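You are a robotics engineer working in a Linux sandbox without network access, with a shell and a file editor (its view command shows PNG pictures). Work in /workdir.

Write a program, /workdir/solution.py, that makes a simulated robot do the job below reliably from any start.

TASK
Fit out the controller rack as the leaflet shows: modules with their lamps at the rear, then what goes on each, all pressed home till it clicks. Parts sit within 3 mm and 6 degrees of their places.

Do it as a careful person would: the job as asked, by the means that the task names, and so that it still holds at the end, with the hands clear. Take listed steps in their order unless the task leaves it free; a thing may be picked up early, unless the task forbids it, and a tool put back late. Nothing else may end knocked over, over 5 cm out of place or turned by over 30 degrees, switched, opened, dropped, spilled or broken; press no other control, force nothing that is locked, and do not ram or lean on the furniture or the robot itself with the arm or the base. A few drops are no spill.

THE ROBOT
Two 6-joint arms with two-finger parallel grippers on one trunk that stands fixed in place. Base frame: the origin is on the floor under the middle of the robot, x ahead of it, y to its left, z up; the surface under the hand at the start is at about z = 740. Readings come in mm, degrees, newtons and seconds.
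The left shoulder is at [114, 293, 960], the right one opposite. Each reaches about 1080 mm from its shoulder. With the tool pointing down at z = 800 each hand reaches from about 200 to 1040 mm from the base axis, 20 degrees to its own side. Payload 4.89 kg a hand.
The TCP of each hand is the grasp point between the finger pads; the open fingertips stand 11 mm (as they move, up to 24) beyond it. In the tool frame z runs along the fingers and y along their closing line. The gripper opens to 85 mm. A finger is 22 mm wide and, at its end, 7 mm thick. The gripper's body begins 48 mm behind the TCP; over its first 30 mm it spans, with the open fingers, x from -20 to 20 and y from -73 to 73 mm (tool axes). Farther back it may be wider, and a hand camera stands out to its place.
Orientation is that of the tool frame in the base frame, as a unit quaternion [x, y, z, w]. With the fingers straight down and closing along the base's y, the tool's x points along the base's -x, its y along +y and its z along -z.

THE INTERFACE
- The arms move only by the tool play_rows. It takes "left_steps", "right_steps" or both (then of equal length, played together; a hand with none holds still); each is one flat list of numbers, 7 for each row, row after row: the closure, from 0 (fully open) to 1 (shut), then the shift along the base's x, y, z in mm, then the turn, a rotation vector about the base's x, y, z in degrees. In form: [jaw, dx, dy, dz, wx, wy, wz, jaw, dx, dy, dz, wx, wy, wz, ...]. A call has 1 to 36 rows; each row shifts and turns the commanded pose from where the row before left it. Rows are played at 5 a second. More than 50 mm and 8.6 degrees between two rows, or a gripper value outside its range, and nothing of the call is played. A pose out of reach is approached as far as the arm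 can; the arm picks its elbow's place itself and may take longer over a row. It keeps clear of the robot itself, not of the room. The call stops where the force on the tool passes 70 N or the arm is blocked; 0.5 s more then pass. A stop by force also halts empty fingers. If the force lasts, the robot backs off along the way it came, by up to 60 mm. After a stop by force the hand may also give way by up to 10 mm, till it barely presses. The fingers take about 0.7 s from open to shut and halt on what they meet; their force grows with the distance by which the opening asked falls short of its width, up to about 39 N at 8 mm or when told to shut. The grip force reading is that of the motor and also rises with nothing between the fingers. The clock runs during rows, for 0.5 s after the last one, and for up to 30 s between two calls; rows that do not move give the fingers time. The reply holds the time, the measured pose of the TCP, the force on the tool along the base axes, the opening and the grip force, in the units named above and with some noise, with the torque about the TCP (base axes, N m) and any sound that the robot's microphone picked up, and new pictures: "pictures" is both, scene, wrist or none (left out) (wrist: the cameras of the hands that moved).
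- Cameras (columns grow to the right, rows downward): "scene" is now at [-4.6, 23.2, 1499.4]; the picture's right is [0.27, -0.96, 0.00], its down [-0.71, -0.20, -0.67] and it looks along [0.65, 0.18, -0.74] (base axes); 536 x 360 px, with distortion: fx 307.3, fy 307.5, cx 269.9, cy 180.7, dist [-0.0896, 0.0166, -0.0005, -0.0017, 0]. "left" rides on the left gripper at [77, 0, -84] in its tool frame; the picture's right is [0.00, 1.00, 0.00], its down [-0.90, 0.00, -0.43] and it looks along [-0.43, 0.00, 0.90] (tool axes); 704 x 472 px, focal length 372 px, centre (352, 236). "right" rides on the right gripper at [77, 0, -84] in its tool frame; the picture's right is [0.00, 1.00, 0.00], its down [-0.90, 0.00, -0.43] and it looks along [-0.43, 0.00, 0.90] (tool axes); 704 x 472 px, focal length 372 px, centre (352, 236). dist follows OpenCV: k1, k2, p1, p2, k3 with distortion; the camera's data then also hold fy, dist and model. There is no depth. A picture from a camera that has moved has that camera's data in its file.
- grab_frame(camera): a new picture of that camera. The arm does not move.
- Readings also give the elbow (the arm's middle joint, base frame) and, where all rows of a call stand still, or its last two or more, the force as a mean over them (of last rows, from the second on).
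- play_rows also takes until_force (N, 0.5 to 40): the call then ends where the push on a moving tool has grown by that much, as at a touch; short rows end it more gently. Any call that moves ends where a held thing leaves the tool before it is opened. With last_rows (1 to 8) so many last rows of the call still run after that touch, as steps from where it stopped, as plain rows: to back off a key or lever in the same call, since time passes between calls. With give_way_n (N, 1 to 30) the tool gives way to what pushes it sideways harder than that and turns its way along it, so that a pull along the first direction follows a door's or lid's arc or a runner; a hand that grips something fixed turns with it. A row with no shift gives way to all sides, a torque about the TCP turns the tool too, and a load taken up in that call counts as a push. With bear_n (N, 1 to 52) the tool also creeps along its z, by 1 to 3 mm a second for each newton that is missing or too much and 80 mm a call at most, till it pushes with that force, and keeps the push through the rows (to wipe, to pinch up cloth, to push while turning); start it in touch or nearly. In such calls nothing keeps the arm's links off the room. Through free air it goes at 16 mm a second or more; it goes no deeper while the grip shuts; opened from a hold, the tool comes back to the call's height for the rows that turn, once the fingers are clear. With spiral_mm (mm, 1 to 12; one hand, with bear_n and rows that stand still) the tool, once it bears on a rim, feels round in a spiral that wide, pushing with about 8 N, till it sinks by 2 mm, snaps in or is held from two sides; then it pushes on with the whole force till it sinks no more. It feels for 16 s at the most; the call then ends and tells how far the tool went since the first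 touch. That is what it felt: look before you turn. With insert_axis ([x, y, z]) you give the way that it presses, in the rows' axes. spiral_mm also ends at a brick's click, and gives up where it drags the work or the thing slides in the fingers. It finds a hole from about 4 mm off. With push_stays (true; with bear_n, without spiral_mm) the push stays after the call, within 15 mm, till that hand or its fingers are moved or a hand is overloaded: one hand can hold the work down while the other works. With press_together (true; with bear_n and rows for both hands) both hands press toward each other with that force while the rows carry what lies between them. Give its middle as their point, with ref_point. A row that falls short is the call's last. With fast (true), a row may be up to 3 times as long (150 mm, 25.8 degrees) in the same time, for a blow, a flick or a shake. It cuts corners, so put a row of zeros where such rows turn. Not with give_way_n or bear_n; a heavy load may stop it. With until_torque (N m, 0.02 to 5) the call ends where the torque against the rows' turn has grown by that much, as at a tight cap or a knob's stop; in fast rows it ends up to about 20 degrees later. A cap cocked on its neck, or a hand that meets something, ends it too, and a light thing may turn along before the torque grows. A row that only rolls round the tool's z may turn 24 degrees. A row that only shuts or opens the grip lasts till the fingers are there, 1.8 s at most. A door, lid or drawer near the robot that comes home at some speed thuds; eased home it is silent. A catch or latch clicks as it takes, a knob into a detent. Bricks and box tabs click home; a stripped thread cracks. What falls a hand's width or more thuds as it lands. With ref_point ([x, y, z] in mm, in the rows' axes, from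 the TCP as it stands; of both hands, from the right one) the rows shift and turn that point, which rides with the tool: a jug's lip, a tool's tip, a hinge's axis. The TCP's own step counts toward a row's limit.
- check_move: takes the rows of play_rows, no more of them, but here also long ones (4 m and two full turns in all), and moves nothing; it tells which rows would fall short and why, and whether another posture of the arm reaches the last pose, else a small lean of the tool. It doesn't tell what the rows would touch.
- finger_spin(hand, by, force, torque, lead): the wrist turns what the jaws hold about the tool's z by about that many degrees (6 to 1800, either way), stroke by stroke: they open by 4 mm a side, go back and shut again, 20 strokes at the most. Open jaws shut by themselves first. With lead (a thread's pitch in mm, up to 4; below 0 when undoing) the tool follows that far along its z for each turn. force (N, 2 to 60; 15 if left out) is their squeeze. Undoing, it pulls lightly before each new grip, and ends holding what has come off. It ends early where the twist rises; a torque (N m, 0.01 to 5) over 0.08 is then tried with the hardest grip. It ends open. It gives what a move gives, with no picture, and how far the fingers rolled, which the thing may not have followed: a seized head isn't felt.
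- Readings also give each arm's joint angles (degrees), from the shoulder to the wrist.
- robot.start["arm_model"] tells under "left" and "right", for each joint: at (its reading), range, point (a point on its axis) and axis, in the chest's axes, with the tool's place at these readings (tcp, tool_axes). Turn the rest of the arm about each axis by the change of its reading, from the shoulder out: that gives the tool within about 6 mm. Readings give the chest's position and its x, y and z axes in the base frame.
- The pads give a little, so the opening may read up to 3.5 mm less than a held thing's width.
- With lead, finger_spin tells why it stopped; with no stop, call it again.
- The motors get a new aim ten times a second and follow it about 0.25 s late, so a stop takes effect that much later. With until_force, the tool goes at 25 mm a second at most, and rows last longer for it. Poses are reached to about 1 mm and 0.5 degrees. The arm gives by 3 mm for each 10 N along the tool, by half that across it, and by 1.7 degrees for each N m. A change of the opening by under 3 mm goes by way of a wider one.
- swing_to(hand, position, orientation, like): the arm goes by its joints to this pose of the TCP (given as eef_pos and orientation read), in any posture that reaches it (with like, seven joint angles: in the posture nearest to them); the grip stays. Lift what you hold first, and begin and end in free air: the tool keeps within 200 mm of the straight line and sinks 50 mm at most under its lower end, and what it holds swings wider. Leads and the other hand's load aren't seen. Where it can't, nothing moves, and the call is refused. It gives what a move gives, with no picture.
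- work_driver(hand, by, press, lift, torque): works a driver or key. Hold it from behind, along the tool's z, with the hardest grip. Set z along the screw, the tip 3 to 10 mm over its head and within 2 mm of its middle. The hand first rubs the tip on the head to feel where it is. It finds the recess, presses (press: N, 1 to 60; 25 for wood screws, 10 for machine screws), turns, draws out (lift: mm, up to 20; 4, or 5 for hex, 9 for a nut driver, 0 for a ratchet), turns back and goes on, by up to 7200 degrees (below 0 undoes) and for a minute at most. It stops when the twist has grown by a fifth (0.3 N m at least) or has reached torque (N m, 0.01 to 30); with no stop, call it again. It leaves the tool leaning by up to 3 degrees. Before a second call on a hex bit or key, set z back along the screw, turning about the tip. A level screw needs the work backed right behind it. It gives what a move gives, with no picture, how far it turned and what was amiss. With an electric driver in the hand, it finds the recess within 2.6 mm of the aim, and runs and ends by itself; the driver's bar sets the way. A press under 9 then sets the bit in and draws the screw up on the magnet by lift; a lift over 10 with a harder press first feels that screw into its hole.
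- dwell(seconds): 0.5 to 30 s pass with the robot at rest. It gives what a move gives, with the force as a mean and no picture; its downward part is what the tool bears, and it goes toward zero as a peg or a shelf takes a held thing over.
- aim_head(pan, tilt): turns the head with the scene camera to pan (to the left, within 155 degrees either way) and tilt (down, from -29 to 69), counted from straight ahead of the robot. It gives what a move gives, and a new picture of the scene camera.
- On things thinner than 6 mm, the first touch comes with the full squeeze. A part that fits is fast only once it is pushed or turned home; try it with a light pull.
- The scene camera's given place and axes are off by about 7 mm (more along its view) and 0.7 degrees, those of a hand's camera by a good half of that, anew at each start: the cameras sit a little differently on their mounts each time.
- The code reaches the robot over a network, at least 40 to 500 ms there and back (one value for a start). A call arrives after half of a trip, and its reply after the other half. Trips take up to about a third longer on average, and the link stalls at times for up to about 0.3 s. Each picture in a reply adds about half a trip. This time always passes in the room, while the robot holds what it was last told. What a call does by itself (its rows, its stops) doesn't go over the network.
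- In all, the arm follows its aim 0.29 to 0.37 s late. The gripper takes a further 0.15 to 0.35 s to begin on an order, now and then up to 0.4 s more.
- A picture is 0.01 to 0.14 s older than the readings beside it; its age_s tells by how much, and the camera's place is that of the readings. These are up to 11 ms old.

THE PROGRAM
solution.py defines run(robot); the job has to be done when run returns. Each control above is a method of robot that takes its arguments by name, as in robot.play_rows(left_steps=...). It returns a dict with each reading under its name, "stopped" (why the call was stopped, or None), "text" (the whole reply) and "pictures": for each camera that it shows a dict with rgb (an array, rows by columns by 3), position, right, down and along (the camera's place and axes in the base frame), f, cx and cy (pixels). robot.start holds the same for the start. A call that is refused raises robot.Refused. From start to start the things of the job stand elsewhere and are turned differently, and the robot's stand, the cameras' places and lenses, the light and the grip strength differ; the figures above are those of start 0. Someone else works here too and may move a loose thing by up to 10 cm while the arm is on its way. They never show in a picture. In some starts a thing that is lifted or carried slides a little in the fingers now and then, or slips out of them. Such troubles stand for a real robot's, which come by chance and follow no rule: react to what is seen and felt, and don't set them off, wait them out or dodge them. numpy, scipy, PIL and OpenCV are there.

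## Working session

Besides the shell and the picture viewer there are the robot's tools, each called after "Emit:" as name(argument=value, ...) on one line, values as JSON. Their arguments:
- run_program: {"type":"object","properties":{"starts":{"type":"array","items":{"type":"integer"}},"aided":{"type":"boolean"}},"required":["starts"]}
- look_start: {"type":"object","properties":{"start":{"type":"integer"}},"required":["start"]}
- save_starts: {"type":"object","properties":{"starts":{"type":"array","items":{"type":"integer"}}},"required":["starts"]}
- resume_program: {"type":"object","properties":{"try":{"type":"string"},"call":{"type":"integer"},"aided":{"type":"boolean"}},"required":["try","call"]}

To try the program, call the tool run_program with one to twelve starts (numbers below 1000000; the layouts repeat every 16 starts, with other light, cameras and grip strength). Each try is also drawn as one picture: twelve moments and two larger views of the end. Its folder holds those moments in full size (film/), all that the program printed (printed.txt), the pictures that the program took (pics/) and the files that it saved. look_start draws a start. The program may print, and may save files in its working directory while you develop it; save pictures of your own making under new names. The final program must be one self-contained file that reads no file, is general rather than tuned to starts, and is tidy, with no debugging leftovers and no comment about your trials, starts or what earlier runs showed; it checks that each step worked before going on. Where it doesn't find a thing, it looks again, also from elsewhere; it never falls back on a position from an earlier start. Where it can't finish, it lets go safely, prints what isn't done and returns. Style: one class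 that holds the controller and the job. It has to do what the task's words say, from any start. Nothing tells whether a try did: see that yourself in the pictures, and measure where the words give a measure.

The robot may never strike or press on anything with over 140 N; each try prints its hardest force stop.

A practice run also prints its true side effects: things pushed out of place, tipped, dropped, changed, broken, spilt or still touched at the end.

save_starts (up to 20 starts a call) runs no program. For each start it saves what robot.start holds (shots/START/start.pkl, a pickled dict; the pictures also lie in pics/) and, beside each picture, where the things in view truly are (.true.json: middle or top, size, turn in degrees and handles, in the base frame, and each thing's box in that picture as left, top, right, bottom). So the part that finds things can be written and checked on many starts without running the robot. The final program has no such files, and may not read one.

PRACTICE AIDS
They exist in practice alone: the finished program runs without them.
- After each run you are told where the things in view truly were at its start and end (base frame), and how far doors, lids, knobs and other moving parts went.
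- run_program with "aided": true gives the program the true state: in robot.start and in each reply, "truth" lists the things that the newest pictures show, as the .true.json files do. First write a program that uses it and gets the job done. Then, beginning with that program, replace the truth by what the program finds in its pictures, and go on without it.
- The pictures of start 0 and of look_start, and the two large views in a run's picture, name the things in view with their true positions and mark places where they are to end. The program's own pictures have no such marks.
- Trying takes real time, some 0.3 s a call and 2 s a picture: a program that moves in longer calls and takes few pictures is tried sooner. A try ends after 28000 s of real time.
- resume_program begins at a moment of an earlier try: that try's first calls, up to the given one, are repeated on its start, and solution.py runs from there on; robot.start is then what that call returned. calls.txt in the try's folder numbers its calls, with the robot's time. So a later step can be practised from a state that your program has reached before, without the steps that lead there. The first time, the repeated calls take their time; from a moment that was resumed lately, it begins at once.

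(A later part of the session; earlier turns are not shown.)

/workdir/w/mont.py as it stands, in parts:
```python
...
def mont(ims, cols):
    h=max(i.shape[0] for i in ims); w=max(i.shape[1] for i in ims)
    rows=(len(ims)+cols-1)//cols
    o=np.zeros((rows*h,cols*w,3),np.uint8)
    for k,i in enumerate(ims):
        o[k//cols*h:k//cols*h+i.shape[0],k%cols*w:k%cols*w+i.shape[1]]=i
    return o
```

```bash
cd /workdir; cat src/40_motion.py; cat w/collect.py
```

```text
    # ------------------------------------------------------------------ the arms

    def tool(self, hand):
        return pose(self.reply[f"{hand}_eef_pos"], Rotation.from_quat(self.reply[f"{hand}_orientation"]).as_matrix())

    def width(self, hand):
        return float(np.clip(self.reply[f"{hand}_grip_width"], 0, FULL_OPENING))

    def posture(self, hand, tools):
        """Solves the arm for tool poses: whether it reaches them, its azimuth and roll, and balls that cover it."""
        side, base = SIDE[hand], self.bases[hand]
        along = tools[:, :3, 2]
        wrist = tools[:, :3, 3] - WRIST_TO_TCP * along
        radius = np.maximum(length((wrist - base)[:, :2]), WRIST_OFFSET)
        azimuth = np.arctan2(*(wrist - base)[:, 1::-1].T) + side * np.arcsin(WRIST_OFFSET / radius)
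        ahead = np.stack([np.cos(azimuth), np.sin(azimuth), 0 * azimuth], 1)
        across = np.cross(Z, ahead)
        link = np.cross(along, across)
        bend, link = length(link), unit(link)
        middle = wrist - WRIST_LINK * link
        end = middle + side * (WRIST_OFFSET - 7) * across
        out, up = ((end - base) * ahead).sum(1), (end - base)[:, 2]
        span = np.hypot(out, up)
        rise = np.arctan2(up, out) + np.arccos(
            np.clip((UPPER_ARM ** 2 + span ** 2 - FOREARM ** 2) / (2 * UPPER_ARM * span), -1, 1))
        elbow = base + UPPER_ARM * (np.cos(rise)[:, None] * ahead + np.sin(rise)[:, None] * Z)
        nose = -tools[:, :3, 0]
        roll = np.degrees(np.arctan2(-(np.cross(link, nose) * along).sum(1), (link * nose).sum(1)))
        balls = [(wrist + 60 * along, 42), (wrist + 20 * along, 42), (wrist - 20 * along, 43), (wrist - 50 * link, 42),
                 (middle - 12 * link, 43), ((middle + end) / 2, 42), (end + side * 13 * across, 42),
                 (elbow, 62), (elbow - side * 130 * across, 62)]
        balls += [(end + (elbow - end) * share, 45) for share in (0.15, 0.3, 0.5, 0.75)]
        reaches = (radius > 200) & (span > 260) & (span < 803) & (out > 60) & (bend > 0.4) & (np.abs(roll) < 171)
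        return Record(reaches=reaches, azimuth=np.degrees(azimuth), roll=roll, span=span,
                      centres=np.stack([ball[0] for ball in balls], 1), radii=np.array([ball[1] for ball in balls]))

    def arm_gaps(self, hand, tools, boxes):
        """The arm's room from the boxes, beyond a margin; far below zero where it doesn't reach."""
        arm = self.posture(hand, tools)
        gaps = (point_gaps(arm.centres, boxes).min(2) - arm.radii).min(1) - 10
        return np.where(arm.reaches, gaps, -1000)

    def gaps(self, hand, tools, riders, boxes):
        """The least room that the arm and what rides on the tool have at each of the tool poses."""
        gaps = self.arm_gaps(hand, tools, boxes)
        worth = gaps > -100
        gaps[worth] = np.minimum(gaps[worth], box_gaps(tools[worth], riders, boxes))
        return gaps

    def glide(self, hand, start, end, step=42.0, spin=7.8):
        """Poses from start (left out) to end, turning the way that the wrist's range allows."""
        arm = self.posture(hand, np.array([start, end]))
        (lean0, yaw0), (lean1, yaw1) = lean_and_yaw(start[:3, :3]), lean_and_yaw(end[:3, :3])
        near = arm.azimuth + arm.roll
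        yaw0, yaw1 = near + wrapped(np.array([yaw0, yaw1]) - near)
        if length(difference(start, end)[3:]) < 6:
            yaw1 = yaw0 + wrapped(yaw1 - yaw0)
        swing = np.hypot(length(lean1 - lean0), yaw1 - yaw0) + 0.3 * min(length(lean1 - lean0), abs(yaw1 - yaw0))
        count = int(max(length(end[:3, 3] - start[:3, 3]) / step, swing / spin)) + 1
        share = np.arange(1, count + 1) / count
        return pose(start[:3, 3] + np.outer(share, end[:3, 3] - start[:3, 3]),
                    tool_axes(lean0 + np.outer(share, lean1 - lean0), yaw0 + share * (yaw1 - yaw0)))

    def route(self, hand, start, goal, riders, boxes):
        """The corners of a free way from start to goal, as low as may be; None if there is none."""
        ends = self.gaps(hand, np.array([start, goal]), riders, boxes)
        if ends[1] < -100:
            return None

        def free(corners):
            path = np.concatenate([self.glide(hand, a, b, 14.0, 6.0) for a, b in zip([start] + corners, corners)])
            away = length(path[:, None, :3, 3] - np.array([start[:3, 3], goal[:3, 3]]))
            away += length(path[:, None, :3, :3] - np.array([start[:3, :3], goal[:3, :3]])).sum(-1) * 30
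            needed = np.minimum(ends - 1.5 + np.maximum(away - 45, 0) / 4, 9).min(1)
            if np.abs(np.diff(self.posture(hand, np.concatenate([[start], path])).roll)).max() > 90:
                return False
            return (self.gaps(hand, path, riders, boxes) >= needed).all()

        def at_height(tool, height):
            return pose([*tool[:2, 3], max(tool[2, 3], height)], tool[:3, :3])

        if free([goal]):
            return [goal]
        low = min(start[2, 3], goal[2, 3])
        heights = [low + rise for rise in (25, 50, 80, 110, 150, 200, 270)]
        for height in heights:
            corners = [at_height(start, height), at_height(goal, height), goal]
            if free(corners):
                return corners
        middle = (start[:3, 3] + goal[:3, 3]) / 2
        for height, (back, aside) in product(heights[2:], [(0, 0), (90, 0), (90, 100), (180, 60), (0, 120)]):
            via = np.array([middle[0] - back, middle[1] - aside * np.sign(middle[1] - 50), max(height, self.level + 150)])
            upright = [tool_axes(np.zeros(3), lean_and_yaw(tool[:3, :3])[1]) for tool in (start, goal)]
            for axes in ([start[:3, :3], goal[:3, :3]], upright):
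                corners = [at_height(start, height), *pose(via, axes), at_height(goal, height), goal]
                if free(corners):
                    return corners
        return None

    def play(self, hand, changes, **options):
        """Plays rows of shifts and turns with the fingers as last told; False if the call was stopped."""
        rows = [[self.closure[hand], *change] for change in np.asarray(changes, float).tolist()]
        for first in range(0, len(rows), 36):
            self.reply = self.robot.play_rows(**{f"{hand}_steps": sum(rows[first:first + 36], [])}, **options)
            self.heard += " ".join(line for line in self.reply["text"].splitlines() if line.startswith("heard"))
            if self.reply["stopped"]:
                return False
        return True

    def move(self, hand, corners, step=42.0, **options):
        """Moves straight from corner to corner; False if stopped or left short."""
        at, changes = self.tool(hand), []
        for corner in corners:
            if length(difference(at, corner)) < 0.05:
                continue
            path = np.concatenate([[at], self.glide(hand, at, corner, step)])
            changes += [*difference(path[:-1], path[1:]), np.zeros(6)]
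            at = corner
        if changes and not self.play(hand, changes, **options):
            return False
        return length(difference(self.tool(hand), at)) < 8

    def set_fingers(self, hand, opening):
        self.closure[hand] = float(np.clip(1 - opening / FULL_OPENING, 0, 1))
        return self.play(hand, np.zeros((3, 6)))

    def travel(self, hand, goal, load=(), boxes=None):
        """Takes a free way to the goal, with the load's boxes riding on the tool; False if it didn't get there."""
        riders = gripper_boxes(self.width(hand)) + list(load)
        corners = self.route(hand, self.tool(hand), goal, riders, self.obstacles() if boxes is None else boxes)
        return corners is not None and self.move(hand, corners)

    def parking(self, hand):
        return pose(self.bases[hand] + ([270, -110, 170] if hand == "left" else [330, -30, 140]), DOWN)

    def use(self, hand):
        """Makes room for this hand by parking the other."""
        other = "left" if hand == "right" else "right"
        if length(self.tool(other)[:3, 3] - self.parking(other)[:3, 3]) > 30:
            self.travel(other, self.parking(other))
        self.hand = hand


class Job:
    def __init__(self, robot):
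        self.robot, self.reply = robot, robot.start
        self.bases = {h: np.add(robot.start["chest position"], robot.start["arm_model"][h]["point"][0]) for h in SIDE}
        self.closure = dict.fromkeys(SIDE, 0.0)
        self.heard = ""; self.level = 740
        self.truth = {}
    def obstacles(self): return self.boxes
#MOTION

import pickle, time
def run(robot):
    j=Job(robot); log=[]
    known={}
    def note(r):
        for t in r['truth']: known[(t['name'],tuple(t['centre']))]=t
    note(robot.start)
    def get(n): return [t for t in known.values() if t['name']==n]
    def snap(h,tag):
        r=robot.grab_frame(camera=h); note(r)
        p=r['pictures'][h]
        log.append(dict(tag=tag,h=h,pic={k:v for k,v in p.items() if k!='rgb'},sum=int(p['rgb'].sum()),tool=j.tool(h),w=j.width(h),truth=r['truth'],taken=r['taken']))
    j.move('left',[pose([420,300,1060],DOWN)])
    j.move('right',[pose([540,-100,1060],DOWN)]); snap('right','first')
    rx,ry,_=get('controller rack')[0]['centre']
    lf=get('controller leaflet'); lx,ly,lyaw=(*lf[0]['centre'][:2],lf[0]['yaw']) if lf else (rx+240,ry+110,-90)
    F=pose([lx,ly,740],turn(Z,lyaw))
    j.boxes=[block((0,-900,640),(1500,900,740)),block((-500,ry+720,0),(1500,ry+900,2000)),
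             block((-215,-4,0),(215,8,310),F@pose([0,-96,0],turn(X,-30))),block((rx-260,ry+120,740),(rx+300,ry+700,820)),block((rx-65,ry-135,740),(rx+65,ry+135,775))]
    def view(h,t,d,yaw,tilt,tag):
        for dd,dt in [(0,0),(0,-10),(25,-10),(0,-20),(40,0),(40,-25),(60,10)]:
            R=turn(Z,yaw)@turn(Y,tilt+dt)@DOWN
            T=pose(np.array(t)-(d+dd)*R@CAMERA_AXES[:,2]-R@CAMERA_PLACE,R)
            if j.gaps(h,T[None],gripper_boxes(85),j.boxes)[0]>5:
                if j.travel(h,T): snap(h,tag); return True
                print('travel failed',h,tag,j.reply['stopped'],np.round(difference(j.tool(h),T),1))
        print('no view',h,tag,t,yaw,tilt)
    t0=time.time()
    for h in ['right','left']:
        j.use(h)
        for yaw,tilt,d in [(0,20,230),(60,0,250),(-60,0,250),(0,-20,250)]:
            view(h,[rx+10,ry,764],d,yaw,tilt,'rack')
    for dx,dy,yaw,tilt in [(-120,150,0,15),(40,150,0,10),(150,230,-30,5),(200,450,10,5),(40,370,0,25),(30,560,40,5),(-130,540,40,15),(-130,340,0,25)]:
        view('left',[rx+dx,ry+dy,740],330,yaw,tilt,'survey')
    print('time',time.time()-t0)
    for t in get('memory cartridge'):
        for yaw,tilt in [(t['yaw']+90,-15),(t['yaw']-90,-15),(0,15)]:
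            view('left',t['centre'],200,wrapped(yaw),tilt,'cart')
    pickle.dump(dict(log=log,truth=list(known.values())),open('log.pkl','wb'))
```

Emit:
run_program(starts=[0,3,4,5,6,8,9,10,11,12,14,15], aided=true)

```text
start 0: the program ran to its end; ended at 70 s after 43 calls; force stops 0; side effects: none; picture: runs/008_start0/film.png
truly, at the start (base frame, mm): power module middle [619.0, 304.0, 782.0], turned -132.0 degrees; processor module middle [645.0, 124.0, 782.0], turned 144.0 degrees; input module middle [633.0, 188.0, 782.0], turned -90.0 degrees; output module middle [535.0, 369.0, 782.0], turned -21.0 degrees; analogue module middle [598.0, 36.0, 782.0], turned 108.0 degrees; counter module middle [778.0, 242.0, 774.0], turned 47.0 degrees; power connector middle [505.0, 131.0, 759.0], turned -47.0 degrees; memory cartridge middle [688.0, 1.0, 751.0], turned 148.0 degrees; terminal block middle [682.0, 416.0, 746.0], turned 88.0 degrees; terminal block middle [572.0, 199.0, 759.0], turned -54.0 degrees; terminal block middle [715.0, 206.0, 751.0], turned -42.0 degrees; terminal block middle [425.0, 389.0, 751.0], turned 104.0 degrees; controller rack middle [595.0, -135.0, 756.0], turned -90.0 degrees; controller leaflet middle [843.0, -40.0, 873.0], turned -91.0 degrees; hose plug middle [698.0, 442.0, 746.0], turned 90.0 degrees; hose plug middle [698.0, 478.0, 746.0], turned -90.0 degrees
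truly, at the end (base frame, mm): processor module middle [645.0, 124.0, 782.0], turned 144.0 degrees; input module middle [633.0, 188.0, 782.0], turned -90.0 degrees; analogue module middle [598.0, 36.0, 782.0], turned 108.0 degrees; counter module middle [778.0, 242.0, 774.0], turned 47.0 degrees; power connector middle [505.0, 131.0, 759.0], turned -47.0 degrees; memory cartridge middle [688.0, 1.0, 751.0], turned 148.0 degrees; terminal block middle [572.0, 199.0, 759.0], turned -54.0 degrees; terminal block middle [715.0, 206.0, 751.0], turned -42.0 degrees; controller leaflet middle [843.0, -40.0, 873.0], turned -91.0 degrees; controller rack middle [595.0, -135.0, 756.0], turned -90.0 degrees; module board middle [585.0, 210.0, 744.0], turned -90.0 degrees; hose plug middle [922.0, -293.0, 746.0], turned 0.0 degrees; hose plug middle [958.0, -293.0, 746.0], turned 180.0 degrees
time 69.25534844398499

start 3: the program ran to its end; ended at 75 s after 43 calls; force stops 0; side effects: none; picture: runs/008_start3/film.png
truly, at the start (base frame, mm): power module middle [651.0, 414.0, 782.0], turned -89.0 degrees; processor module middle [674.0, 132.0, 782.0], turned 94.0 degrees; input module middle [661.0, 243.0, 782.0], turned 75.0 degrees; output module middle [555.0, 500.0, 774.0], turned -101.0 degrees; analogue module middle [589.0, 110.0, 782.0], turned -19.0 degrees; counter module middle [633.0, 290.0, 782.0], turned -90.0 degrees; power connector middle [498.0, 181.0, 759.0], turned -168.0 degrees; memory cartridge middle [565.0, 336.0, 759.0], turned 1.0 degrees; terminal block middle [468.0, 251.0, 751.0], turned 9.0 degrees; terminal block middle [696.0, 204.0, 746.0], turned -88.0 degrees; terminal block middle [483.0, 112.0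, 756.0], turned -101.0 degrees; terminal block middle [544.0, 402.0, 759.0], turned 2.0 degrees; controller rack middle [595.0, -85.0, 756.0], turned -90.0 degrees; module board middle [585.0, 260.0, 744.0], turned -90.0 degrees; hose plug middle [698.0, 492.0, 746.0], turned 90.0 degrees; controller leaflet middle [834.0, 23.0, 873.0], turned -91.0 degrees
truly, at the end (base frame, mm): power module middle [651.0, 414.0, 782.0], turned -89.0 degrees; processor module middle [674.0, 132.0, 782.0], turned 94.0 degrees; input module middle [661.0, 243.0, 782.0], turned 75.0 degrees; output module middle [555.0, 500.0, 774.0], turned -101.0 degrees; analogue module middle [589.0, 110.0, 782.0], turned -19.0 degrees; counter module middle [633.0, 290.0, 782.0], turned -90.0 degrees; power connector middle [498.0, 181.0, 759.0], turned -168.0 degrees; memory cartridge middle [565.0, 336.0, 759.0], turned 1.0 degrees; terminal block middle [468.0, 251.0, 751.0], turned 9.0 degrees; terminal block middle [696.0, 204.0, 746.0], turned -88.0 degrees; terminal block middle [483.0, 112.0, 756.0], turned -101.0 degrees; terminal block middle [544.0, 402.0, 759.0], turned 2.0 degrees; module board middle [585.0, 260.0, 744.0], turned -90.0 degrees; hose plug middle [698.0, 528.0, 746.0], turned -90.0 degrees; hose plug middle [698.0, 557.0, 746.0], turned 90.0 degrees; air hose middle [801.0, 575.0, 743.0]
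time 86.20303702354431

start 4: the program ran to its end; ended at 76 s after 43 calls; force stops 0; side effects: none; picture: runs/008_start4/film.png
truly, at the start (base frame, mm): power module middle [523.0, 369.0, 774.0], turned -82.0 degrees; processor module middle [732.0, 260.0, 782.0], turned -90.0 degrees; input module middle [793.0, 311.0, 774.0], turned 175.0 degrees; output module middle [691.0, 436.0, 782.0], turned 40.0 degrees; analogue module middle [682.0, 144.0, 782.0], turned 105.0 degrees; counter module middle [733.0, 340.0, 782.0], turned -90.0 degrees; power connector middle [786.0, 153.0, 755.0], turned -76.0 degrees; memory cartridge middle [664.0, 513.0, 751.0], turned -99.0 degrees; terminal block middle [550.0, 280.0, 751.0], turned -78.0 degrees; terminal block middle [770.0, 459.0, 759.0], turned 12.0 degrees; terminal block middle [770.0, 530.0, 751.0], turned -154.0 degrees; terminal block middle [628.0, 431.0, 759.0], turned 121.0 degrees; controller rack middle [695.0, -35.0, 756.0], turned -90.0 degrees; hose plug middle [798.0, 542.0, 746.0], turned 90.0 degrees; controller leaflet middle [929.0, 103.0, 873.0], turned -93.0 degrees; hose plug middle [798.0, 578.0, 746.0], turned -90.0 degrees
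truly, at the end (base frame, mm): power module middle [523.0, 369.0, 774.0], turned -82.0 degrees; processor module middle [732.0, 260.0, 782.0], turned -90.0 degrees; input module middle [793.0, 311.0, 774.0], turned 175.0 degrees; output module middle [691.0, 436.0, 782.0], turned 40.0 degrees; analogue module middle [682.0, 144.0, 782.0], turned 105.0 degrees; counter module middle [733.0, 340.0, 782.0], turned -90.0 degrees; power connector middle [786.0, 153.0, 755.0], turned -76.0 degrees; memory cartridge middle [664.0, 513.0, 751.0], turned -99.0 degrees; terminal block middle [550.0, 280.0, 751.0], turned -78.0 degrees; terminal block middle [770.0, 459.0, 759.0], turned 12.0 degrees; terminal block middle [770.0, 530.0, 751.0], turned -154.0 degrees; terminal block middle [628.0, 431.0, 759.0], turned 121.0 degrees; hose plug middle [798.0, 542.0, 746.0], turned 90.0 degrees; hose plug middle [798.0, 578.0, 746.0], turned -90.0 degrees; hose plug middle [798.0, 607.0, 746.0], turned 90.0 degrees; module board middle [685.0, 310.0, 744.0], turned -90.0 degrees
time 77.37160849571228

start 5: the program ran to its end; ended at 65 s after 43 calls; force stops 0; side effects: none; picture: runs/008_start5/film.png
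truly, at the start (base frame, mm): power module middle [583.0, 303.0, 782.0], turned -90.0 degrees; processor module middle [617.0, 111.0, 782.0], turned 175.0 degrees; input module middle [694.0, 242.0, 774.0], turned 54.0 degrees; output module middle [697.0, 352.0, 774.0], turned -68.0 degrees; analogue module middle [564.0, 68.0, 782.0], turned 180.0 degrees; counter module middle [510.0, 283.0, 782.0], turned 118.0 degrees; power connector middle [458.0, 469.0, 751.0], turned 126.0 degrees; memory cartridge middle [451.0, 2.0, 751.0], turned 34.0 degrees; terminal block middle [596.0, 370.0, 759.0], turned 159.0 degrees; terminal block middle [371.0, 225.0, 751.0], turned -86.0 degrees; terminal block middle [452.0, 402.0, 746.0], turned -173.0 degrees; terminal block middle [430.0, -38.0, 751.0], turned 99.0 degrees; hose plug middle [648.0, 442.0, 746.0], turned 90.0 degrees; hose plug middle [648.0, 478.0, 746.0], turned -90.0 degrees; hose plug middle [648.0, 507.0, 746.0], turned 90.0 degrees; hose plug middle [648.0, 543.0, 746.0], turned -90.0 degrees
truly, at the end (base frame, mm): power module middle [583.0, 303.0, 782.0], turned -90.0 degrees; processor module middle [617.0, 111.0, 782.0], turned 175.0 degrees; input module middle [694.0, 242.0, 774.0], turned 54.0 degrees; output module middle [697.0, 352.0, 774.0], turned -68.0 degrees; analogue module middle [564.0, 68.0, 782.0], turned 180.0 degrees; counter module middle [510.0, 283.0, 782.0], turned 118.0 degrees; memory cartridge middle [451.0, 2.0, 751.0], turned 34.0 degrees; terminal block middle [596.0, 370.0, 759.0], turned 159.0 degrees; terminal block middle [371.0, 225.0, 751.0], turned -86.0 degrees; terminal block middle [452.0, 402.0, 746.0], turned -173.0 degrees; terminal block middle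 [430.0, -38.0, 751.0], turned 99.0 degrees; controller rack middle [545.0, -135.0, 756.0], turned -90.0 degrees; module board middle [535.0, 210.0, 744.0], turned -90.0 degrees; controller leaflet middle [794.0, -23.0, 873.0], turned -87.0 degrees; hose plug middle [648.0, -472.0, 746.0], turned -90.0 degrees; hose plug middle [648.0, -508.0, 746.0], turned 90.0 degrees
time 78.25104022026062

start 6: the program ran to its end; ended at 75 s after 43 calls; force stops 0; side effects: none; picture: runs/008_start6/film.png
truly, at the start (base frame, mm): power module middle [652.0, 327.0, 782.0], turned 147.0 degrees; processor module middle [711.0, 117.0, 782.0], turned -18.0 degrees; input module middle [733.0, 188.0, 782.0], turned -90.0 degrees; output module middle [873.0, 249.0, 774.0], turned -58.0 degrees; analogue module middle [808.0, 82.0, 774.0], turned 10.0 degrees; counter module middle [733.0, 240.0, 782.0], turned -90.0 degrees; power connector middle [606.0, 40.0, 759.0], turned 50.0 degrees; memory cartridge middle [556.0, 23.0, 751.0], turned 14.0 degrees; terminal block middle [739.0, 35.0, 759.0], turned -54.0 degrees; terminal block middle [784.0, 140.0, 756.0], turned -78.0 degrees; terminal block middle [773.0, 287.0, 759.0], turned -169.0 degrees; terminal block middle [557.0, 157.0, 751.0], turned 63.0 degrees; controller rack middle [695.0, -135.0, 756.0], turned -90.0 degrees; module board middle [685.0, 210.0, 744.0], turned -90.0 degrees
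truly, at the end (base frame, mm): power module middle [652.0, 327.0, 782.0], turned 147.0 degrees; processor module middle [711.0, 117.0, 782.0], turned -18.0 degrees; input module middle [733.0, 188.0, 782.0], turned -90.0 degrees; output module middle [873.0, 249.0, 774.0], turned -58.0 degrees; analogue module middle [808.0, 82.0, 774.0], turned 10.0 degrees; counter module middle [733.0, 240.0, 782.0], turned -90.0 degrees; power connector middle [606.0, 40.0, 759.0], turned 50.0 degrees; memory cartridge middle [556.0, 23.0, 751.0], turned 14.0 degrees; terminal block middle [739.0, 35.0, 759.0], turned -54.0 degrees; terminal block middle [773.0, 287.0, 759.0], turned -169.0 degrees; terminal block middle [557.0, 157.0, 751.0], turned 63.0 degrees; controller rack middle [695.0, -135.0, 756.0], turned -90.0 degrees; module board middle [685.0, 210.0, 744.0], turned -90.0 degrees; controller leaflet middle [942.0, -38.0, 873.0], turned -91.0 degrees
time 79.88510012626648

start 8: the program ran to its end; ended at 60 s after 41 calls; force stops 0; side effects: none; picture: runs/008_start8/film.png
truly, at the start (base frame, mm): power module middle [849.0, 393.0, 774.0], turned 70.0 degrees; processor module middle [754.0, 139.0, 778.0], turned 1.0 degrees; input module middle [683.0, 238.0, 782.0], turned -90.0 degrees; output module middle [654.0, 391.0, 782.0], turned 162.0 degrees; analogue module middle [653.0, 106.0, 782.0], turned 146.0 degrees; counter module middle [706.0, 360.0, 782.0], turned -12.0 degrees; power connector middle [607.0, 315.0, 759.0], turned -100.0 degrees; memory cartridge middle [495.0, 491.0, 751.0], turned -68.0 degrees; terminal block middle [609.0, 203.0, 759.0], turned -29.0 degrees; terminal block middle [508.0,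 15.0, 751.0], turned 83.0 degrees; terminal block middle [477.0, 383.0, 751.0], turned -61.0 degrees; terminal block middle [550.0, 307.0, 759.0], turned 159.0 degrees; controller rack middle [645.0, -85.0, 756.0], turned -90.0 degrees; controller leaflet middle [893.0, 21.0, 873.0], turned -88.0 degrees; module board middle [635.0, 260.0, 744.0], turned -90.0 degrees
truly, at the end (base frame, mm): power module middle [849.0, 393.0, 774.0], turned 70.0 degrees; processor module middle [754.0, 139.0, 778.0], turned 1.0 degrees; input module middle [683.0, 238.0, 782.0], turned -90.0 degrees; output module middle [654.0, 391.0, 782.0], turned 162.0 degrees; analogue module middle [653.0, 106.0, 782.0], turned 146.0 degrees; counter module middle [706.0, 360.0, 782.0], turned -12.0 degrees; power connector middle [607.0, 315.0, 759.0], turned -100.0 degrees; memory cartridge middle [495.0, 491.0, 751.0], turned -68.0 degrees; terminal block middle [609.0, 203.0, 759.0], turned -29.0 degrees; terminal block middle [508.0, 15.0, 751.0], turned 83.0 degrees; terminal block middle [477.0, 383.0, 751.0], turned -61.0 degrees; terminal block middle [550.0, 307.0, 759.0], turned 159.0 degrees; module board middle [635.0, 260.0, 744.0], turned -90.0 degrees; air hose middle [851.0, 510.0, 743.0]; air hose middle [851.0, 575.0, 743.0]
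time 82.61295509338379
no view left cart [495.0, 491.0, 751.0] -158.0 -15

start 9: the program ran to its end; ended at 65 s after 41 calls; force stops 0; side effects: none; picture: runs/008_start9/film.png
truly, at the start (base frame, mm): power module middle [783.0, 303.0, 782.0], turned -90.0 degrees; processor module middle [812.0, 74.0, 782.0], turned -94.0 degrees; input module middle [736.0, 138.0, 782.0], turned -20.0 degrees; output module middle [648.0, 329.0, 782.0], turned -167.0 degrees; analogue module middle [741.0, 58.0, 782.0], turned -35.0 degrees; counter module middle [940.0, 236.0, 774.0], turned 13.0 degrees; power connector middle [651.0, 67.0, 759.0], turned -179.0 degrees; memory cartridge middle [607.0, 49.0, 751.0], turned -101.0 degrees; terminal block middle [687.0, 201.0, 759.0], turned -70.0 degrees; terminal block middle [592.0, 247.0, 751.0], turned -47.0 degrees; terminal block middle [597.0, 94.0, 751.0], turned 73.0 degrees; terminal block middle [892.0, 345.0, 751.0], turned 166.0 degrees; controller rack middle [745.0, -135.0, 756.0], turned -90.0 degrees; module board middle [735.0, 210.0, 744.0], turned -90.0 degrees; hose plug middle [848.0, 442.0, 746.0], turned 90.0 degrees; hose plug middle [848.0, 478.0, 746.0], turned -90.0 degrees
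truly, at the end (base frame, mm): power module middle [783.0, 303.0, 782.0], turned -90.0 degrees; processor module middle [812.0, 74.0, 782.0], turned -94.0 degrees; input module middle [736.0, 138.0, 782.0], turned -20.0 degrees; output module middle [648.0, 329.0, 782.0], turned -167.0 degrees; analogue module middle [741.0, 58.0, 782.0], turned -35.0 degrees; counter module middle [940.0, 236.0, 774.0], turned 13.0 degrees; power connector middle [651.0, 67.0, 759.0], turned -179.0 degrees; memory cartridge middle [607.0, 49.0, 751.0], turned -101.0 degrees; terminal block middle [687.0, 201.0, 759.0], turned -70.0 degrees; terminal block middle [592.0, 247.0, 751.0], turned -47.0 degrees; terminal block middle [597.0, 94.0, 751.0], turned 73.0 degrees; terminal block middle [892.0, 345.0, 751.0], turned 166.0 degrees; module board middle [735.0, 210.0, 744.0], turned -90.0 degrees; controller rack middle [745.0, -135.0, 756.0], turned -90.0 degrees; controller leaflet middle [961.0, -45.0, 873.0], turned -90.0 degrees
no view left rack [755.0, -135.0, 764] 60 0
time 70.0451819896698

start 10: the program ran to its end; ended at 67 s after 43 calls; force stops 0; side effects: none; picture: runs/008_start10/film.png
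truly, at the start (base frame, mm): power module middle [701.0, 288.0, 782.0], turned 76.0 degrees; processor module middle [714.0, 119.0, 782.0], turned -17.0 degrees; input module middle [683.0, 188.0, 782.0], turned -90.0 degrees; output module middle [785.0, 348.0, 774.0], turned -128.0 degrees; analogue module middle [621.0, 70.0, 782.0], turned -141.0 degrees; counter module middle [804.0, 223.0, 774.0], turned -82.0 degrees; power connector middle [710.0, 59.0, 759.0], turned -118.0 degrees; memory cartridge middle [617.0, 345.0, 759.0], turned 11.0 degrees; terminal block middle [534.0, 325.0, 756.0], turned -68.0 degrees; terminal block middle [494.0, 111.0, 751.0], turned -104.0 degrees; terminal block middle [531.0, 156.0, 755.0], turned 112.0 degrees; terminal block middle [546.0, 207.0, 759.0], turned 38.0 degrees; controller rack middle [645.0, -135.0, 756.0], turned -90.0 degrees; module board middle [635.0, 210.0, 744.0], turned -90.0 degrees; controller leaflet middle [874.0, -25.0, 873.0], turned -91.0 degrees
truly, at the end (base frame, mm): power module middle [701.0, 288.0, 782.0], turned 76.0 degrees; processor module middle [714.0, 119.0, 782.0], turned -17.0 degrees; input module middle [683.0, 188.0, 782.0], turned -90.0 degrees; output module middle [785.0, 348.0, 774.0], turned -128.0 degrees; analogue module middle [621.0, 70.0, 782.0], turned -141.0 degrees; counter module middle [804.0, 223.0, 774.0], turned -82.0 degrees; power connector middle [710.0, 59.0, 759.0], turned -118.0 degrees; memory cartridge middle [617.0, 345.0, 759.0], turned 11.0 degrees; terminal block middle [534.0, 325.0, 756.0], turned -68.0 degrees; terminal block middle [494.0, 111.0, 751.0], turned -104.0 degrees; terminal block middle [531.0, 156.0, 755.0], turned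 112.0 degrees; terminal block middle [546.0, 207.0, 759.0], turned 38.0 degrees; module board middle [635.0, 210.0, 744.0], turned -90.0 degrees; hose plug middle [748.0, 442.0, 746.0], turned 90.0 degrees; hose plug middle [748.0, 543.0, 746.0], turned -90.0 degrees; air hose middle [851.0, 460.0, 743.0]
time 67.39877271652222

start 11: the program ran to its end; ended at 73 s after 43 calls; force stops 0; side effects: none; picture: runs/008_start11/film.png
truly, at the start (base frame, mm): power module middle [705.0, 315.0, 778.0], turned -84.0 degrees; processor module middle [608.0, 140.0, 782.0], turned 16.0 degrees; input module middle [755.0, 248.0, 774.0], turned 95.0 degrees; output module middle [566.0, 376.0, 782.0], turned -129.0 degrees; analogue module middle [657.0, 66.0, 782.0], turned -57.0 degrees; counter module middle [618.0, 274.0, 782.0], turned -126.0 degrees; power connector middle [652.0, 486.0, 751.0], turned -168.0 degrees; memory cartridge middle [461.0, 300.0, 751.0], turned -77.0 degrees; terminal block middle [777.0, 289.0, 751.0], turned -93.0 degrees; terminal block middle [700.0, 145.0, 751.0], turned 169.0 degrees; terminal block middle [451.0, 197.0, 751.0], turned -98.0 degrees; terminal block middle [496.0, 262.0, 759.0], turned -160.0 degrees; controller rack middle [595.0, -135.0, 756.0], turned -90.0 degrees; controller leaflet middle [840.0, -41.0, 873.0], turned -89.0 degrees; module board middle [585.0, 210.0, 744.0], turned -90.0 degrees; hose plug middle [698.0, 442.0, 746.0], turned 90.0 degrees
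truly, at the end (base frame, mm): power module middle [705.0, 315.0, 778.0], turned -84.0 degrees; processor module middle [608.0, 140.0, 782.0], turned 16.0 degrees; input module middle [755.0, 248.0, 774.0], turned 95.0 degrees; output module middle [566.0, 376.0, 782.0], turned -129.0 degrees; analogue module middle [657.0, 66.0, 782.0], turned -57.0 degrees; counter module middle [618.0, 274.0, 782.0], turned -126.0 degrees; memory cartridge middle [461.0, 300.0, 751.0], turned -77.0 degrees; terminal block middle [777.0, 289.0, 751.0], turned -93.0 degrees; terminal block middle [700.0, 145.0, 751.0], turned 169.0 degrees; terminal block middle [451.0, 197.0, 751.0], turned -98.0 degrees; terminal block middle [496.0, 262.0, 759.0], turned -160.0 degrees; module board middle [585.0, 210.0, 744.0], turned -90.0 degrees
time 85.53873991966248

start 12: the program ran to its end; ended at 66 s after 43 calls; force stops 0; side effects: none; picture: runs/008_start12/film.png
truly, at the start (base frame, mm): power module middle [761.0, 316.0, 774.0], turned 51.0 degrees; processor module middle [683.0, 121.0, 782.0], turned -90.0 degrees; input module middle [683.0, 188.0, 782.0], turned -90.0 degrees; output module middle [648.0, 376.0, 782.0], turned -123.0 degrees; analogue module middle [666.0, 43.0, 782.0], turned -5.0 degrees; counter module middle [633.0, 273.0, 782.0], turned 90.0 degrees; power connector middle [548.0, 136.0, 759.0], turned 29.0 degrees; memory cartridge middle [585.0, 220.0, 759.0], turned -55.0 degrees; terminal block middle [534.0, 446.0, 751.0], turned 104.0 degrees; terminal block middle [469.0, 227.0, 751.0], turned -89.0 degrees; terminal block middle [538.0, 12.0, 751.0], turned -132.0 degrees; controller rack middle [645.0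, -135.0, 756.0], turned -90.0 degrees; module board middle [635.0, 210.0, 744.0], turned -90.0 degrees; controller leaflet middle [892.0, -15.0, 873.0], turned -89.0 degrees
truly, at the end (base frame, mm): power module middle [761.0, 316.0, 774.0], turned 51.0 degrees; processor module middle [683.0, 121.0, 782.0], turned -90.0 degrees; input module middle [683.0, 188.0, 782.0], turned -90.0 degrees; output module middle [648.0, 376.0, 782.0], turned -123.0 degrees; analogue module middle [666.0, 43.0, 782.0], turned -5.0 degrees; counter module middle [633.0, 273.0, 782.0], turned 90.0 degrees; power connector middle [548.0, 136.0, 759.0], turned 29.0 degrees; memory cartridge middle [585.0, 220.0, 759.0], turned -55.0 degrees; terminal block middle [753.0, 137.0, 751.0], turned -79.0 degrees; terminal block middle [534.0, 446.0, 751.0], turned 104.0 degrees; terminal block middle [469.0, 227.0, 751.0], turned -89.0 degrees; terminal block middle [538.0, 12.0, 751.0], turned -132.0 degrees; module board middle [635.0, 210.0, 744.0], turned -90.0 degrees; air hose middle [851.0, 460.0, 743.0]; controller leaflet middle [892.0, -15.0, 873.0], turned -89.0 degrees; controller rack middle [645.0, -135.0, 756.0], turned -90.0 degrees
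time 66.40100240707397

start 14: the program ran to its end; ended at 63 s after 43 calls; force stops 0; side effects: none; picture: runs/008_start14/film.png
truly, at the start (base frame, mm): power module middle [785.0, 297.0, 774.0], turned 80.0 degrees; processor module middle [683.0, 171.0, 782.0], turned -90.0 degrees; input module middle [616.0, 213.0, 782.0], turned 21.0 degrees; output module middle [668.0, 390.0, 782.0], turned -50.0 degrees; analogue module middle [683.0, 104.0, 782.0], turned -90.0 degrees; counter module middle [683.0, 290.0, 782.0], turned -90.0 degrees; power connector middle [756.0, 124.0, 751.0], turned -18.0 degrees; memory cartridge middle [808.0, 385.0, 751.0], turned -140.0 degrees; terminal block middle [754.0, 212.0, 751.0], turned -163.0 degrees; terminal block middle [624.0, 337.0, 759.0], turned 79.0 degrees; terminal block middle [538.0, 427.0, 757.0], turned 112.0 degrees; terminal block middle [624.0, 118.0, 759.0], turned -11.0 degrees; hose plug middle [748.0, 492.0, 746.0], turned 90.0 degrees; hose plug middle [748.0, 528.0, 746.0], turned -90.0 degrees; hose plug middle [748.0, 557.0, 746.0], turned 90.0 degrees; hose plug middle [748.0, 593.0, 746.0], turned -90.0 degrees
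truly, at the end (base frame, mm): power module middle [785.0, 297.0, 774.0], turned 80.0 degrees; processor module middle [683.0, 171.0, 782.0], turned -90.0 degrees; input module middle [616.0, 213.0, 782.0], turned 21.0 degrees; output module middle [668.0, 390.0, 782.0], turned -50.0 degrees; analogue module middle [683.0, 104.0, 782.0], turned -90.0 degrees; counter module middle [683.0, 290.0, 782.0], turned -90.0 degrees; memory cartridge middle [808.0, 385.0, 751.0], turned -140.0 degrees; terminal block middle [754.0, 212.0, 751.0], turned -163.0 degrees; terminal block middle [624.0, 337.0, 759.0], turned 79.0 degrees; terminal block middle [538.0, 427.0, 757.0], turned 112.0 degrees; terminal block middle [624.0, 118.0, 759.0], turned -11.0 degrees; hose plug middle [748.0, 492.0, 746.0], turned 90.0 degrees; air hose middle [851.0, 510.0, 743.0]; hose plug middle [748.0, 528.0, 746.0], turned -90.0 degrees; hose plug middle [748.0, 557.0, 746.0], turned 90.0 degrees; air hose middle [851.0, 575.0, 743.0]
time 67.21283555030823

start 15: the program ran to its end; ended at 55 s after 41 calls; force stops 0; side effects: none; picture: runs/008_start15/film.png
truly, at the start (base frame, mm): power module middle [643.0, 368.0, 782.0], turned 157.0 degrees; processor module middle [733.0, 171.0, 782.0], turned -90.0 degrees; input module middle [703.0, 290.0, 782.0], turned -122.0 degrees; output module middle [700.0, 513.0, 774.0], turned -116.0 degrees; analogue module middle [756.0, 93.0, 782.0], turned 120.0 degrees; counter module middle [878.0, 334.0, 774.0], turned 123.0 degrees; power connector middle [571.0, 280.0, 747.0], turned 104.0 degrees; memory cartridge middle [945.0, 374.0, 751.0], turned 57.0 degrees; terminal block middle [596.0, 506.0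, 751.0], turned 84.0 degrees; terminal block middle [484.0, 188.0, 751.0], turned -119.0 degrees; terminal block middle [672.0, 86.0, 759.0], turned 13.0 degrees; terminal block middle [557.0, 191.0, 751.0], turned -141.0 degrees; module board middle [685.0, 260.0, 744.0], turned -90.0 degrees; controller rack middle [695.0, -85.0, 756.0], turned -90.0 degrees; hose plug middle [798.0, 492.0, 746.0], turned 90.0 degrees; hose plug middle [798.0, 528.0, 746.0], turned -90.0 degrees
truly, at the end (base frame, mm): power module middle [643.0, 368.0, 782.0], turned 157.0 degrees; processor module middle [733.0, 171.0, 782.0], turned -90.0 degrees; input module middle [703.0, 290.0, 782.0], turned -122.0 degrees; output module middle [700.0, 513.0, 774.0], turned -116.0 degrees; analogue module middle [756.0, 93.0, 782.0], turned 120.0 degrees; counter module middle [878.0, 334.0, 774.0], turned 123.0 degrees; power connector middle [571.0, 280.0, 747.0], turned 104.0 degrees; memory cartridge middle [945.0, 374.0, 751.0], turned 57.0 degrees; terminal block middle [484.0, 188.0, 751.0], turned -119.0 degrees; terminal block middle [672.0, 86.0, 759.0], turned 13.0 degrees; terminal block middle [557.0, 191.0, 751.0], turned -141.0 degrees; air hose middle [901.0, 510.0, 743.0]; air hose middle [901.0, 575.0, 743.0]; module board middle [685.0, 260.0, 744.0], turned -90.0 degrees; controller leaflet middle [934.0, 76.0, 873.0], turned -89.0 degrees
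time 72.03681302070618
no view left cart [945.0, 374.0, 751.0] 147.0 -15
```

```bash
cd /workdir; cat w/mont.py; cat w/geo.py; cat > w/data.py <<'EOF'
import pickle, glob, os, numpy as np, cv2
def folder(s):
    return glob.glob(f'/workdir/runs/00[78]_start{s}')[0]
def load(s):
    d=folder(s); L=pickle.load(open(d+'/log.pkl','rb'))
    files=[f for f in sorted(glob.glob(d+'/pics/*.png')) if not os.path.basename(f).startswith('000')]
    assert len(files)==len(L['log']),(len(files),len(L['log']))
    for e,f in zip(L['log'],files):
        rgb=cv2.imread(f)[...,::-1].copy()
        assert int(rgb.sum())==e['sum']
        e['pic']['rgb']=rgb; e['file']=f
    return L
EOF
cd w; python -c "
from data import *
for s in range(16):
    L=load(s); print(s,len(L['log']),len(L['truth']))
L=load(7)
print(L['log'][0]['pic'].keys()); print(L['truth'][:3]); print(L['log'][0]['taken'])
from mont import mont
ims=[]
for s in [7,0,3,12]:
    L=load(s)
    for e in L['log']:
        if e['tag']=='cart':
            im=e['pic']['rgb'][186:286,292:412][::-1,::-1]
            ims.append(cv2.resize(im,None,fx=3.5,fy=3.5,interpolation=cv2.INTER_CUBIC)[...,::-1])
cv2.imwrite('a.png',mont(ims,3))
"
```

```text
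import cv2, numpy as np, sys
def mont(ims, cols):
    h=max(i.shape[0] for i in ims); w=max(i.shape[1] for i in ims)
    rows=(len(ims)+cols-1)//cols
    o=np.zeros((rows*h,cols*w,3),np.uint8)
    for k,i in enumerate(ims):
        o[k//cols*h:k//cols*h+i.shape[0],k%cols*w:k%cols*w+i.shape[1]]=i
    return o
import numpy as np, cv2, pickle
from scipy.spatial.transform import Rotation as Rot
from scipy.optimize import least_squares
from mont import mont
RN=np.array([[0,-0.9025,-0.4307],[1,0,0],[0,-0.4307,0.9025]]); RN=Rot.from_matrix(RN).as_matrix()
def cam(l,x=np.zeros(7),src='pic'):
    p=l['pic']
    if src=='pic':
        R=np.stack([p['right'],p['down'],p['along']],1); R=Rot.from_matrix(R).as_matrix(); t=np.array(p['position'])
    else:
        Rt=Rot.from_quat(l['q']).as_matrix(); R=Rt@RN; t=np.array(l['p'])+Rt@[77,0,-85]
    return R@Rot.from_rotvec(x[3:6],degrees=True).as_matrix(), t+R@x[:3], p['f']+x[6]
def proj(c,P):
    R,t,f=c; q=(np.asarray(P)-t)@R
    return q[...,:2]/q[...,2:]*f+[351.5,235.5]
def rect(l,c,o,u,v,s):
    # o corner, u right vector, v down vector, s px per mm
    W,H=int(np.linalg.norm(u)*s),int(np.linalg.norm(v)*s)
    a,b=np.meshgrid((np.arange(W)+.5)/W,(np.arange(H)+.5)/H)
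    uv=proj(c,np.array(o)+a[...,None]*u+b[...,None]*v).astype(np.float32)
    return cv2.remap(l['pic']['rgb'],uv[...,0],uv[...,1],cv2.INTER_CUBIC)
0 20 22
1 20 23
2 20 22
3 20 23
4 20 23
5 20 22
6 20 22
7 20 23
8 19 23
9 19 21
10 20 23
11 20 23
12 20 23
13 20 24
14 20 24
15 19 24
dict_keys(['position', 'right', 'down', 'along', 'f', 'cx', 'cy', 'age_s', 'rgb'])
[{'name': 'power module', 'centre': [842.0, 270.0, 774.0], 'size': [44.0, 56.0, 68.0], 'yaw': -179.0, 'tilt': 0, 'foot_top_z': [740.0, 808.0]}, {'name': 'processor module', 'centre': [589.0, 117.0, 782.0], 'size': [52.0, 56.0, 68.0], 'yaw': 12.0, 'tilt': 0, 'foot_top_z': [748.0, 816.0]}, {'name': 'input module', 'centre': [760.0, 160.0, 751.0], 'size': [22.0, 56.0, 68.0], 'yaw': 150.0, 'tilt': 90, 'foot_top_z': [740.0, 762.0]}]
```

View /workdir/w/a.png

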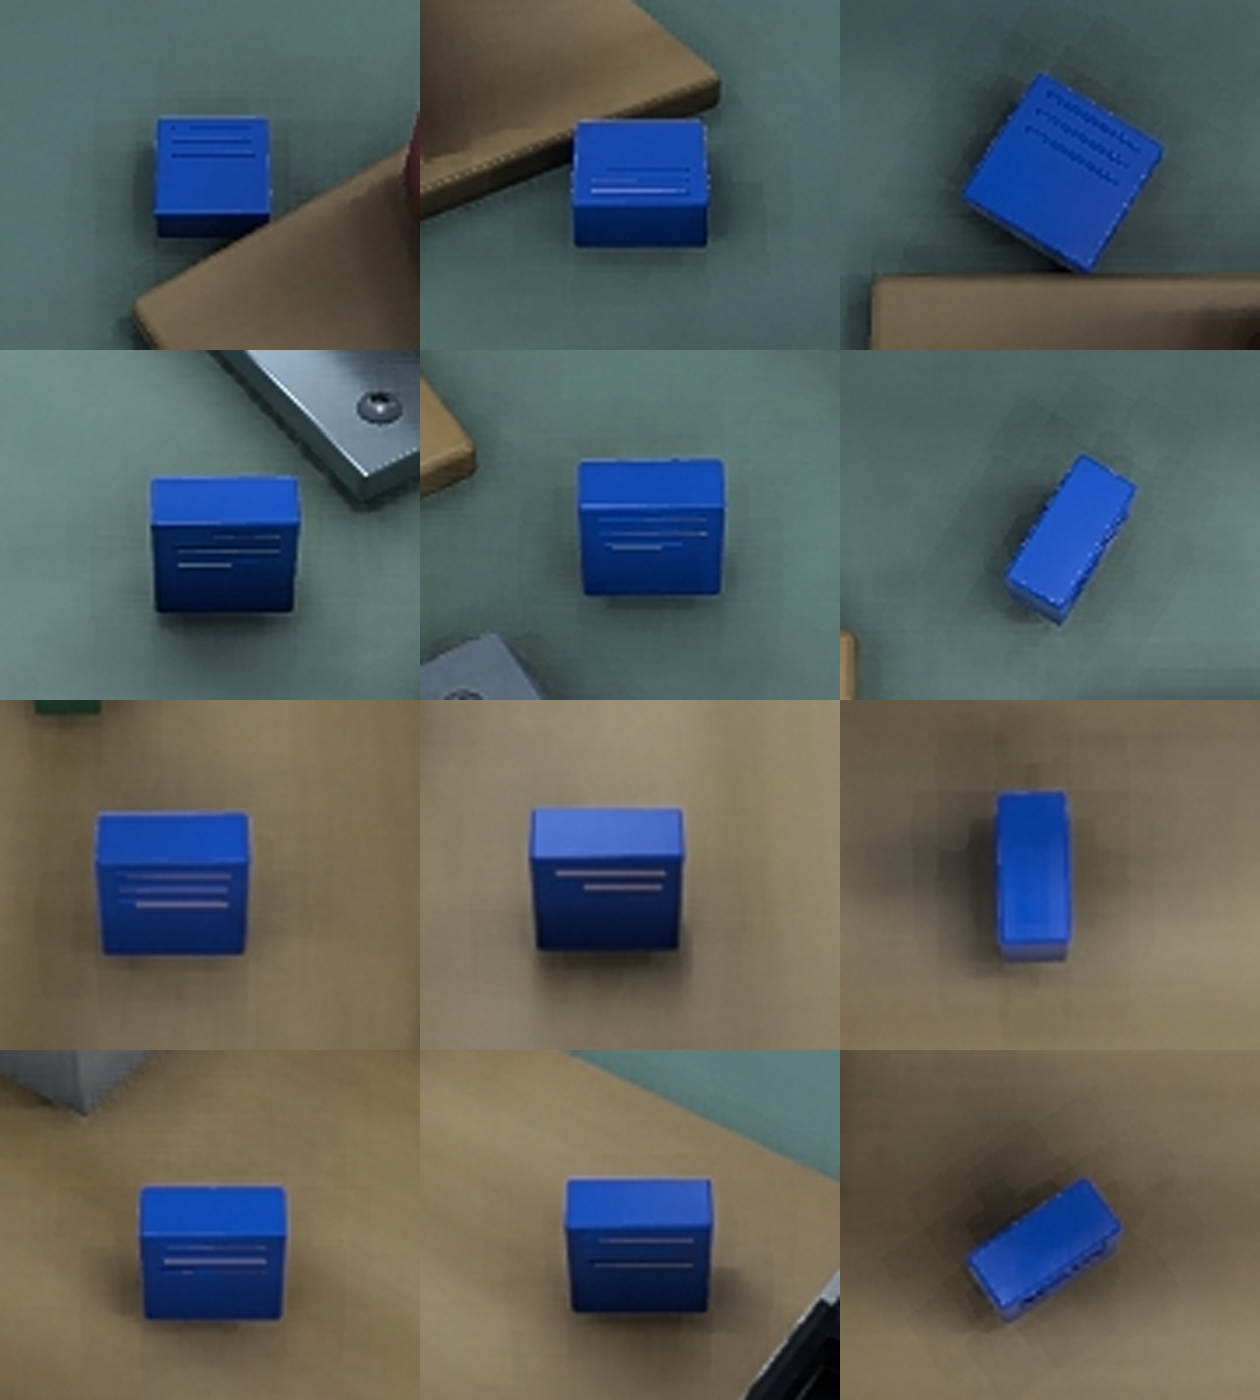

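```bash
cd /workdir/w; python -c "
from data import *
from mont import mont
L=load(2)
ims=[e['pic']['rgb'][::-1,::-1,::-1] for e in L['log'] if e['tag'] in('survey','first')]
cv2.imwrite('a.png',cv2.resize(mont(ims,3),None,fx=0.8,fy=0.8,interpolation=cv2.INTER_AREA))
ims=[]
for s in range(16):
    L=load(s); ims.append(L['log'][13]['pic']['rgb'][::-1,::-1,::-1])
cv2.imwrite('b.png',cv2.resize(mont(ims,4),None,fx=0.6,fy=0.6,interpolation=cv2.INTER_AREA))
"
```

```text
(no output)
```

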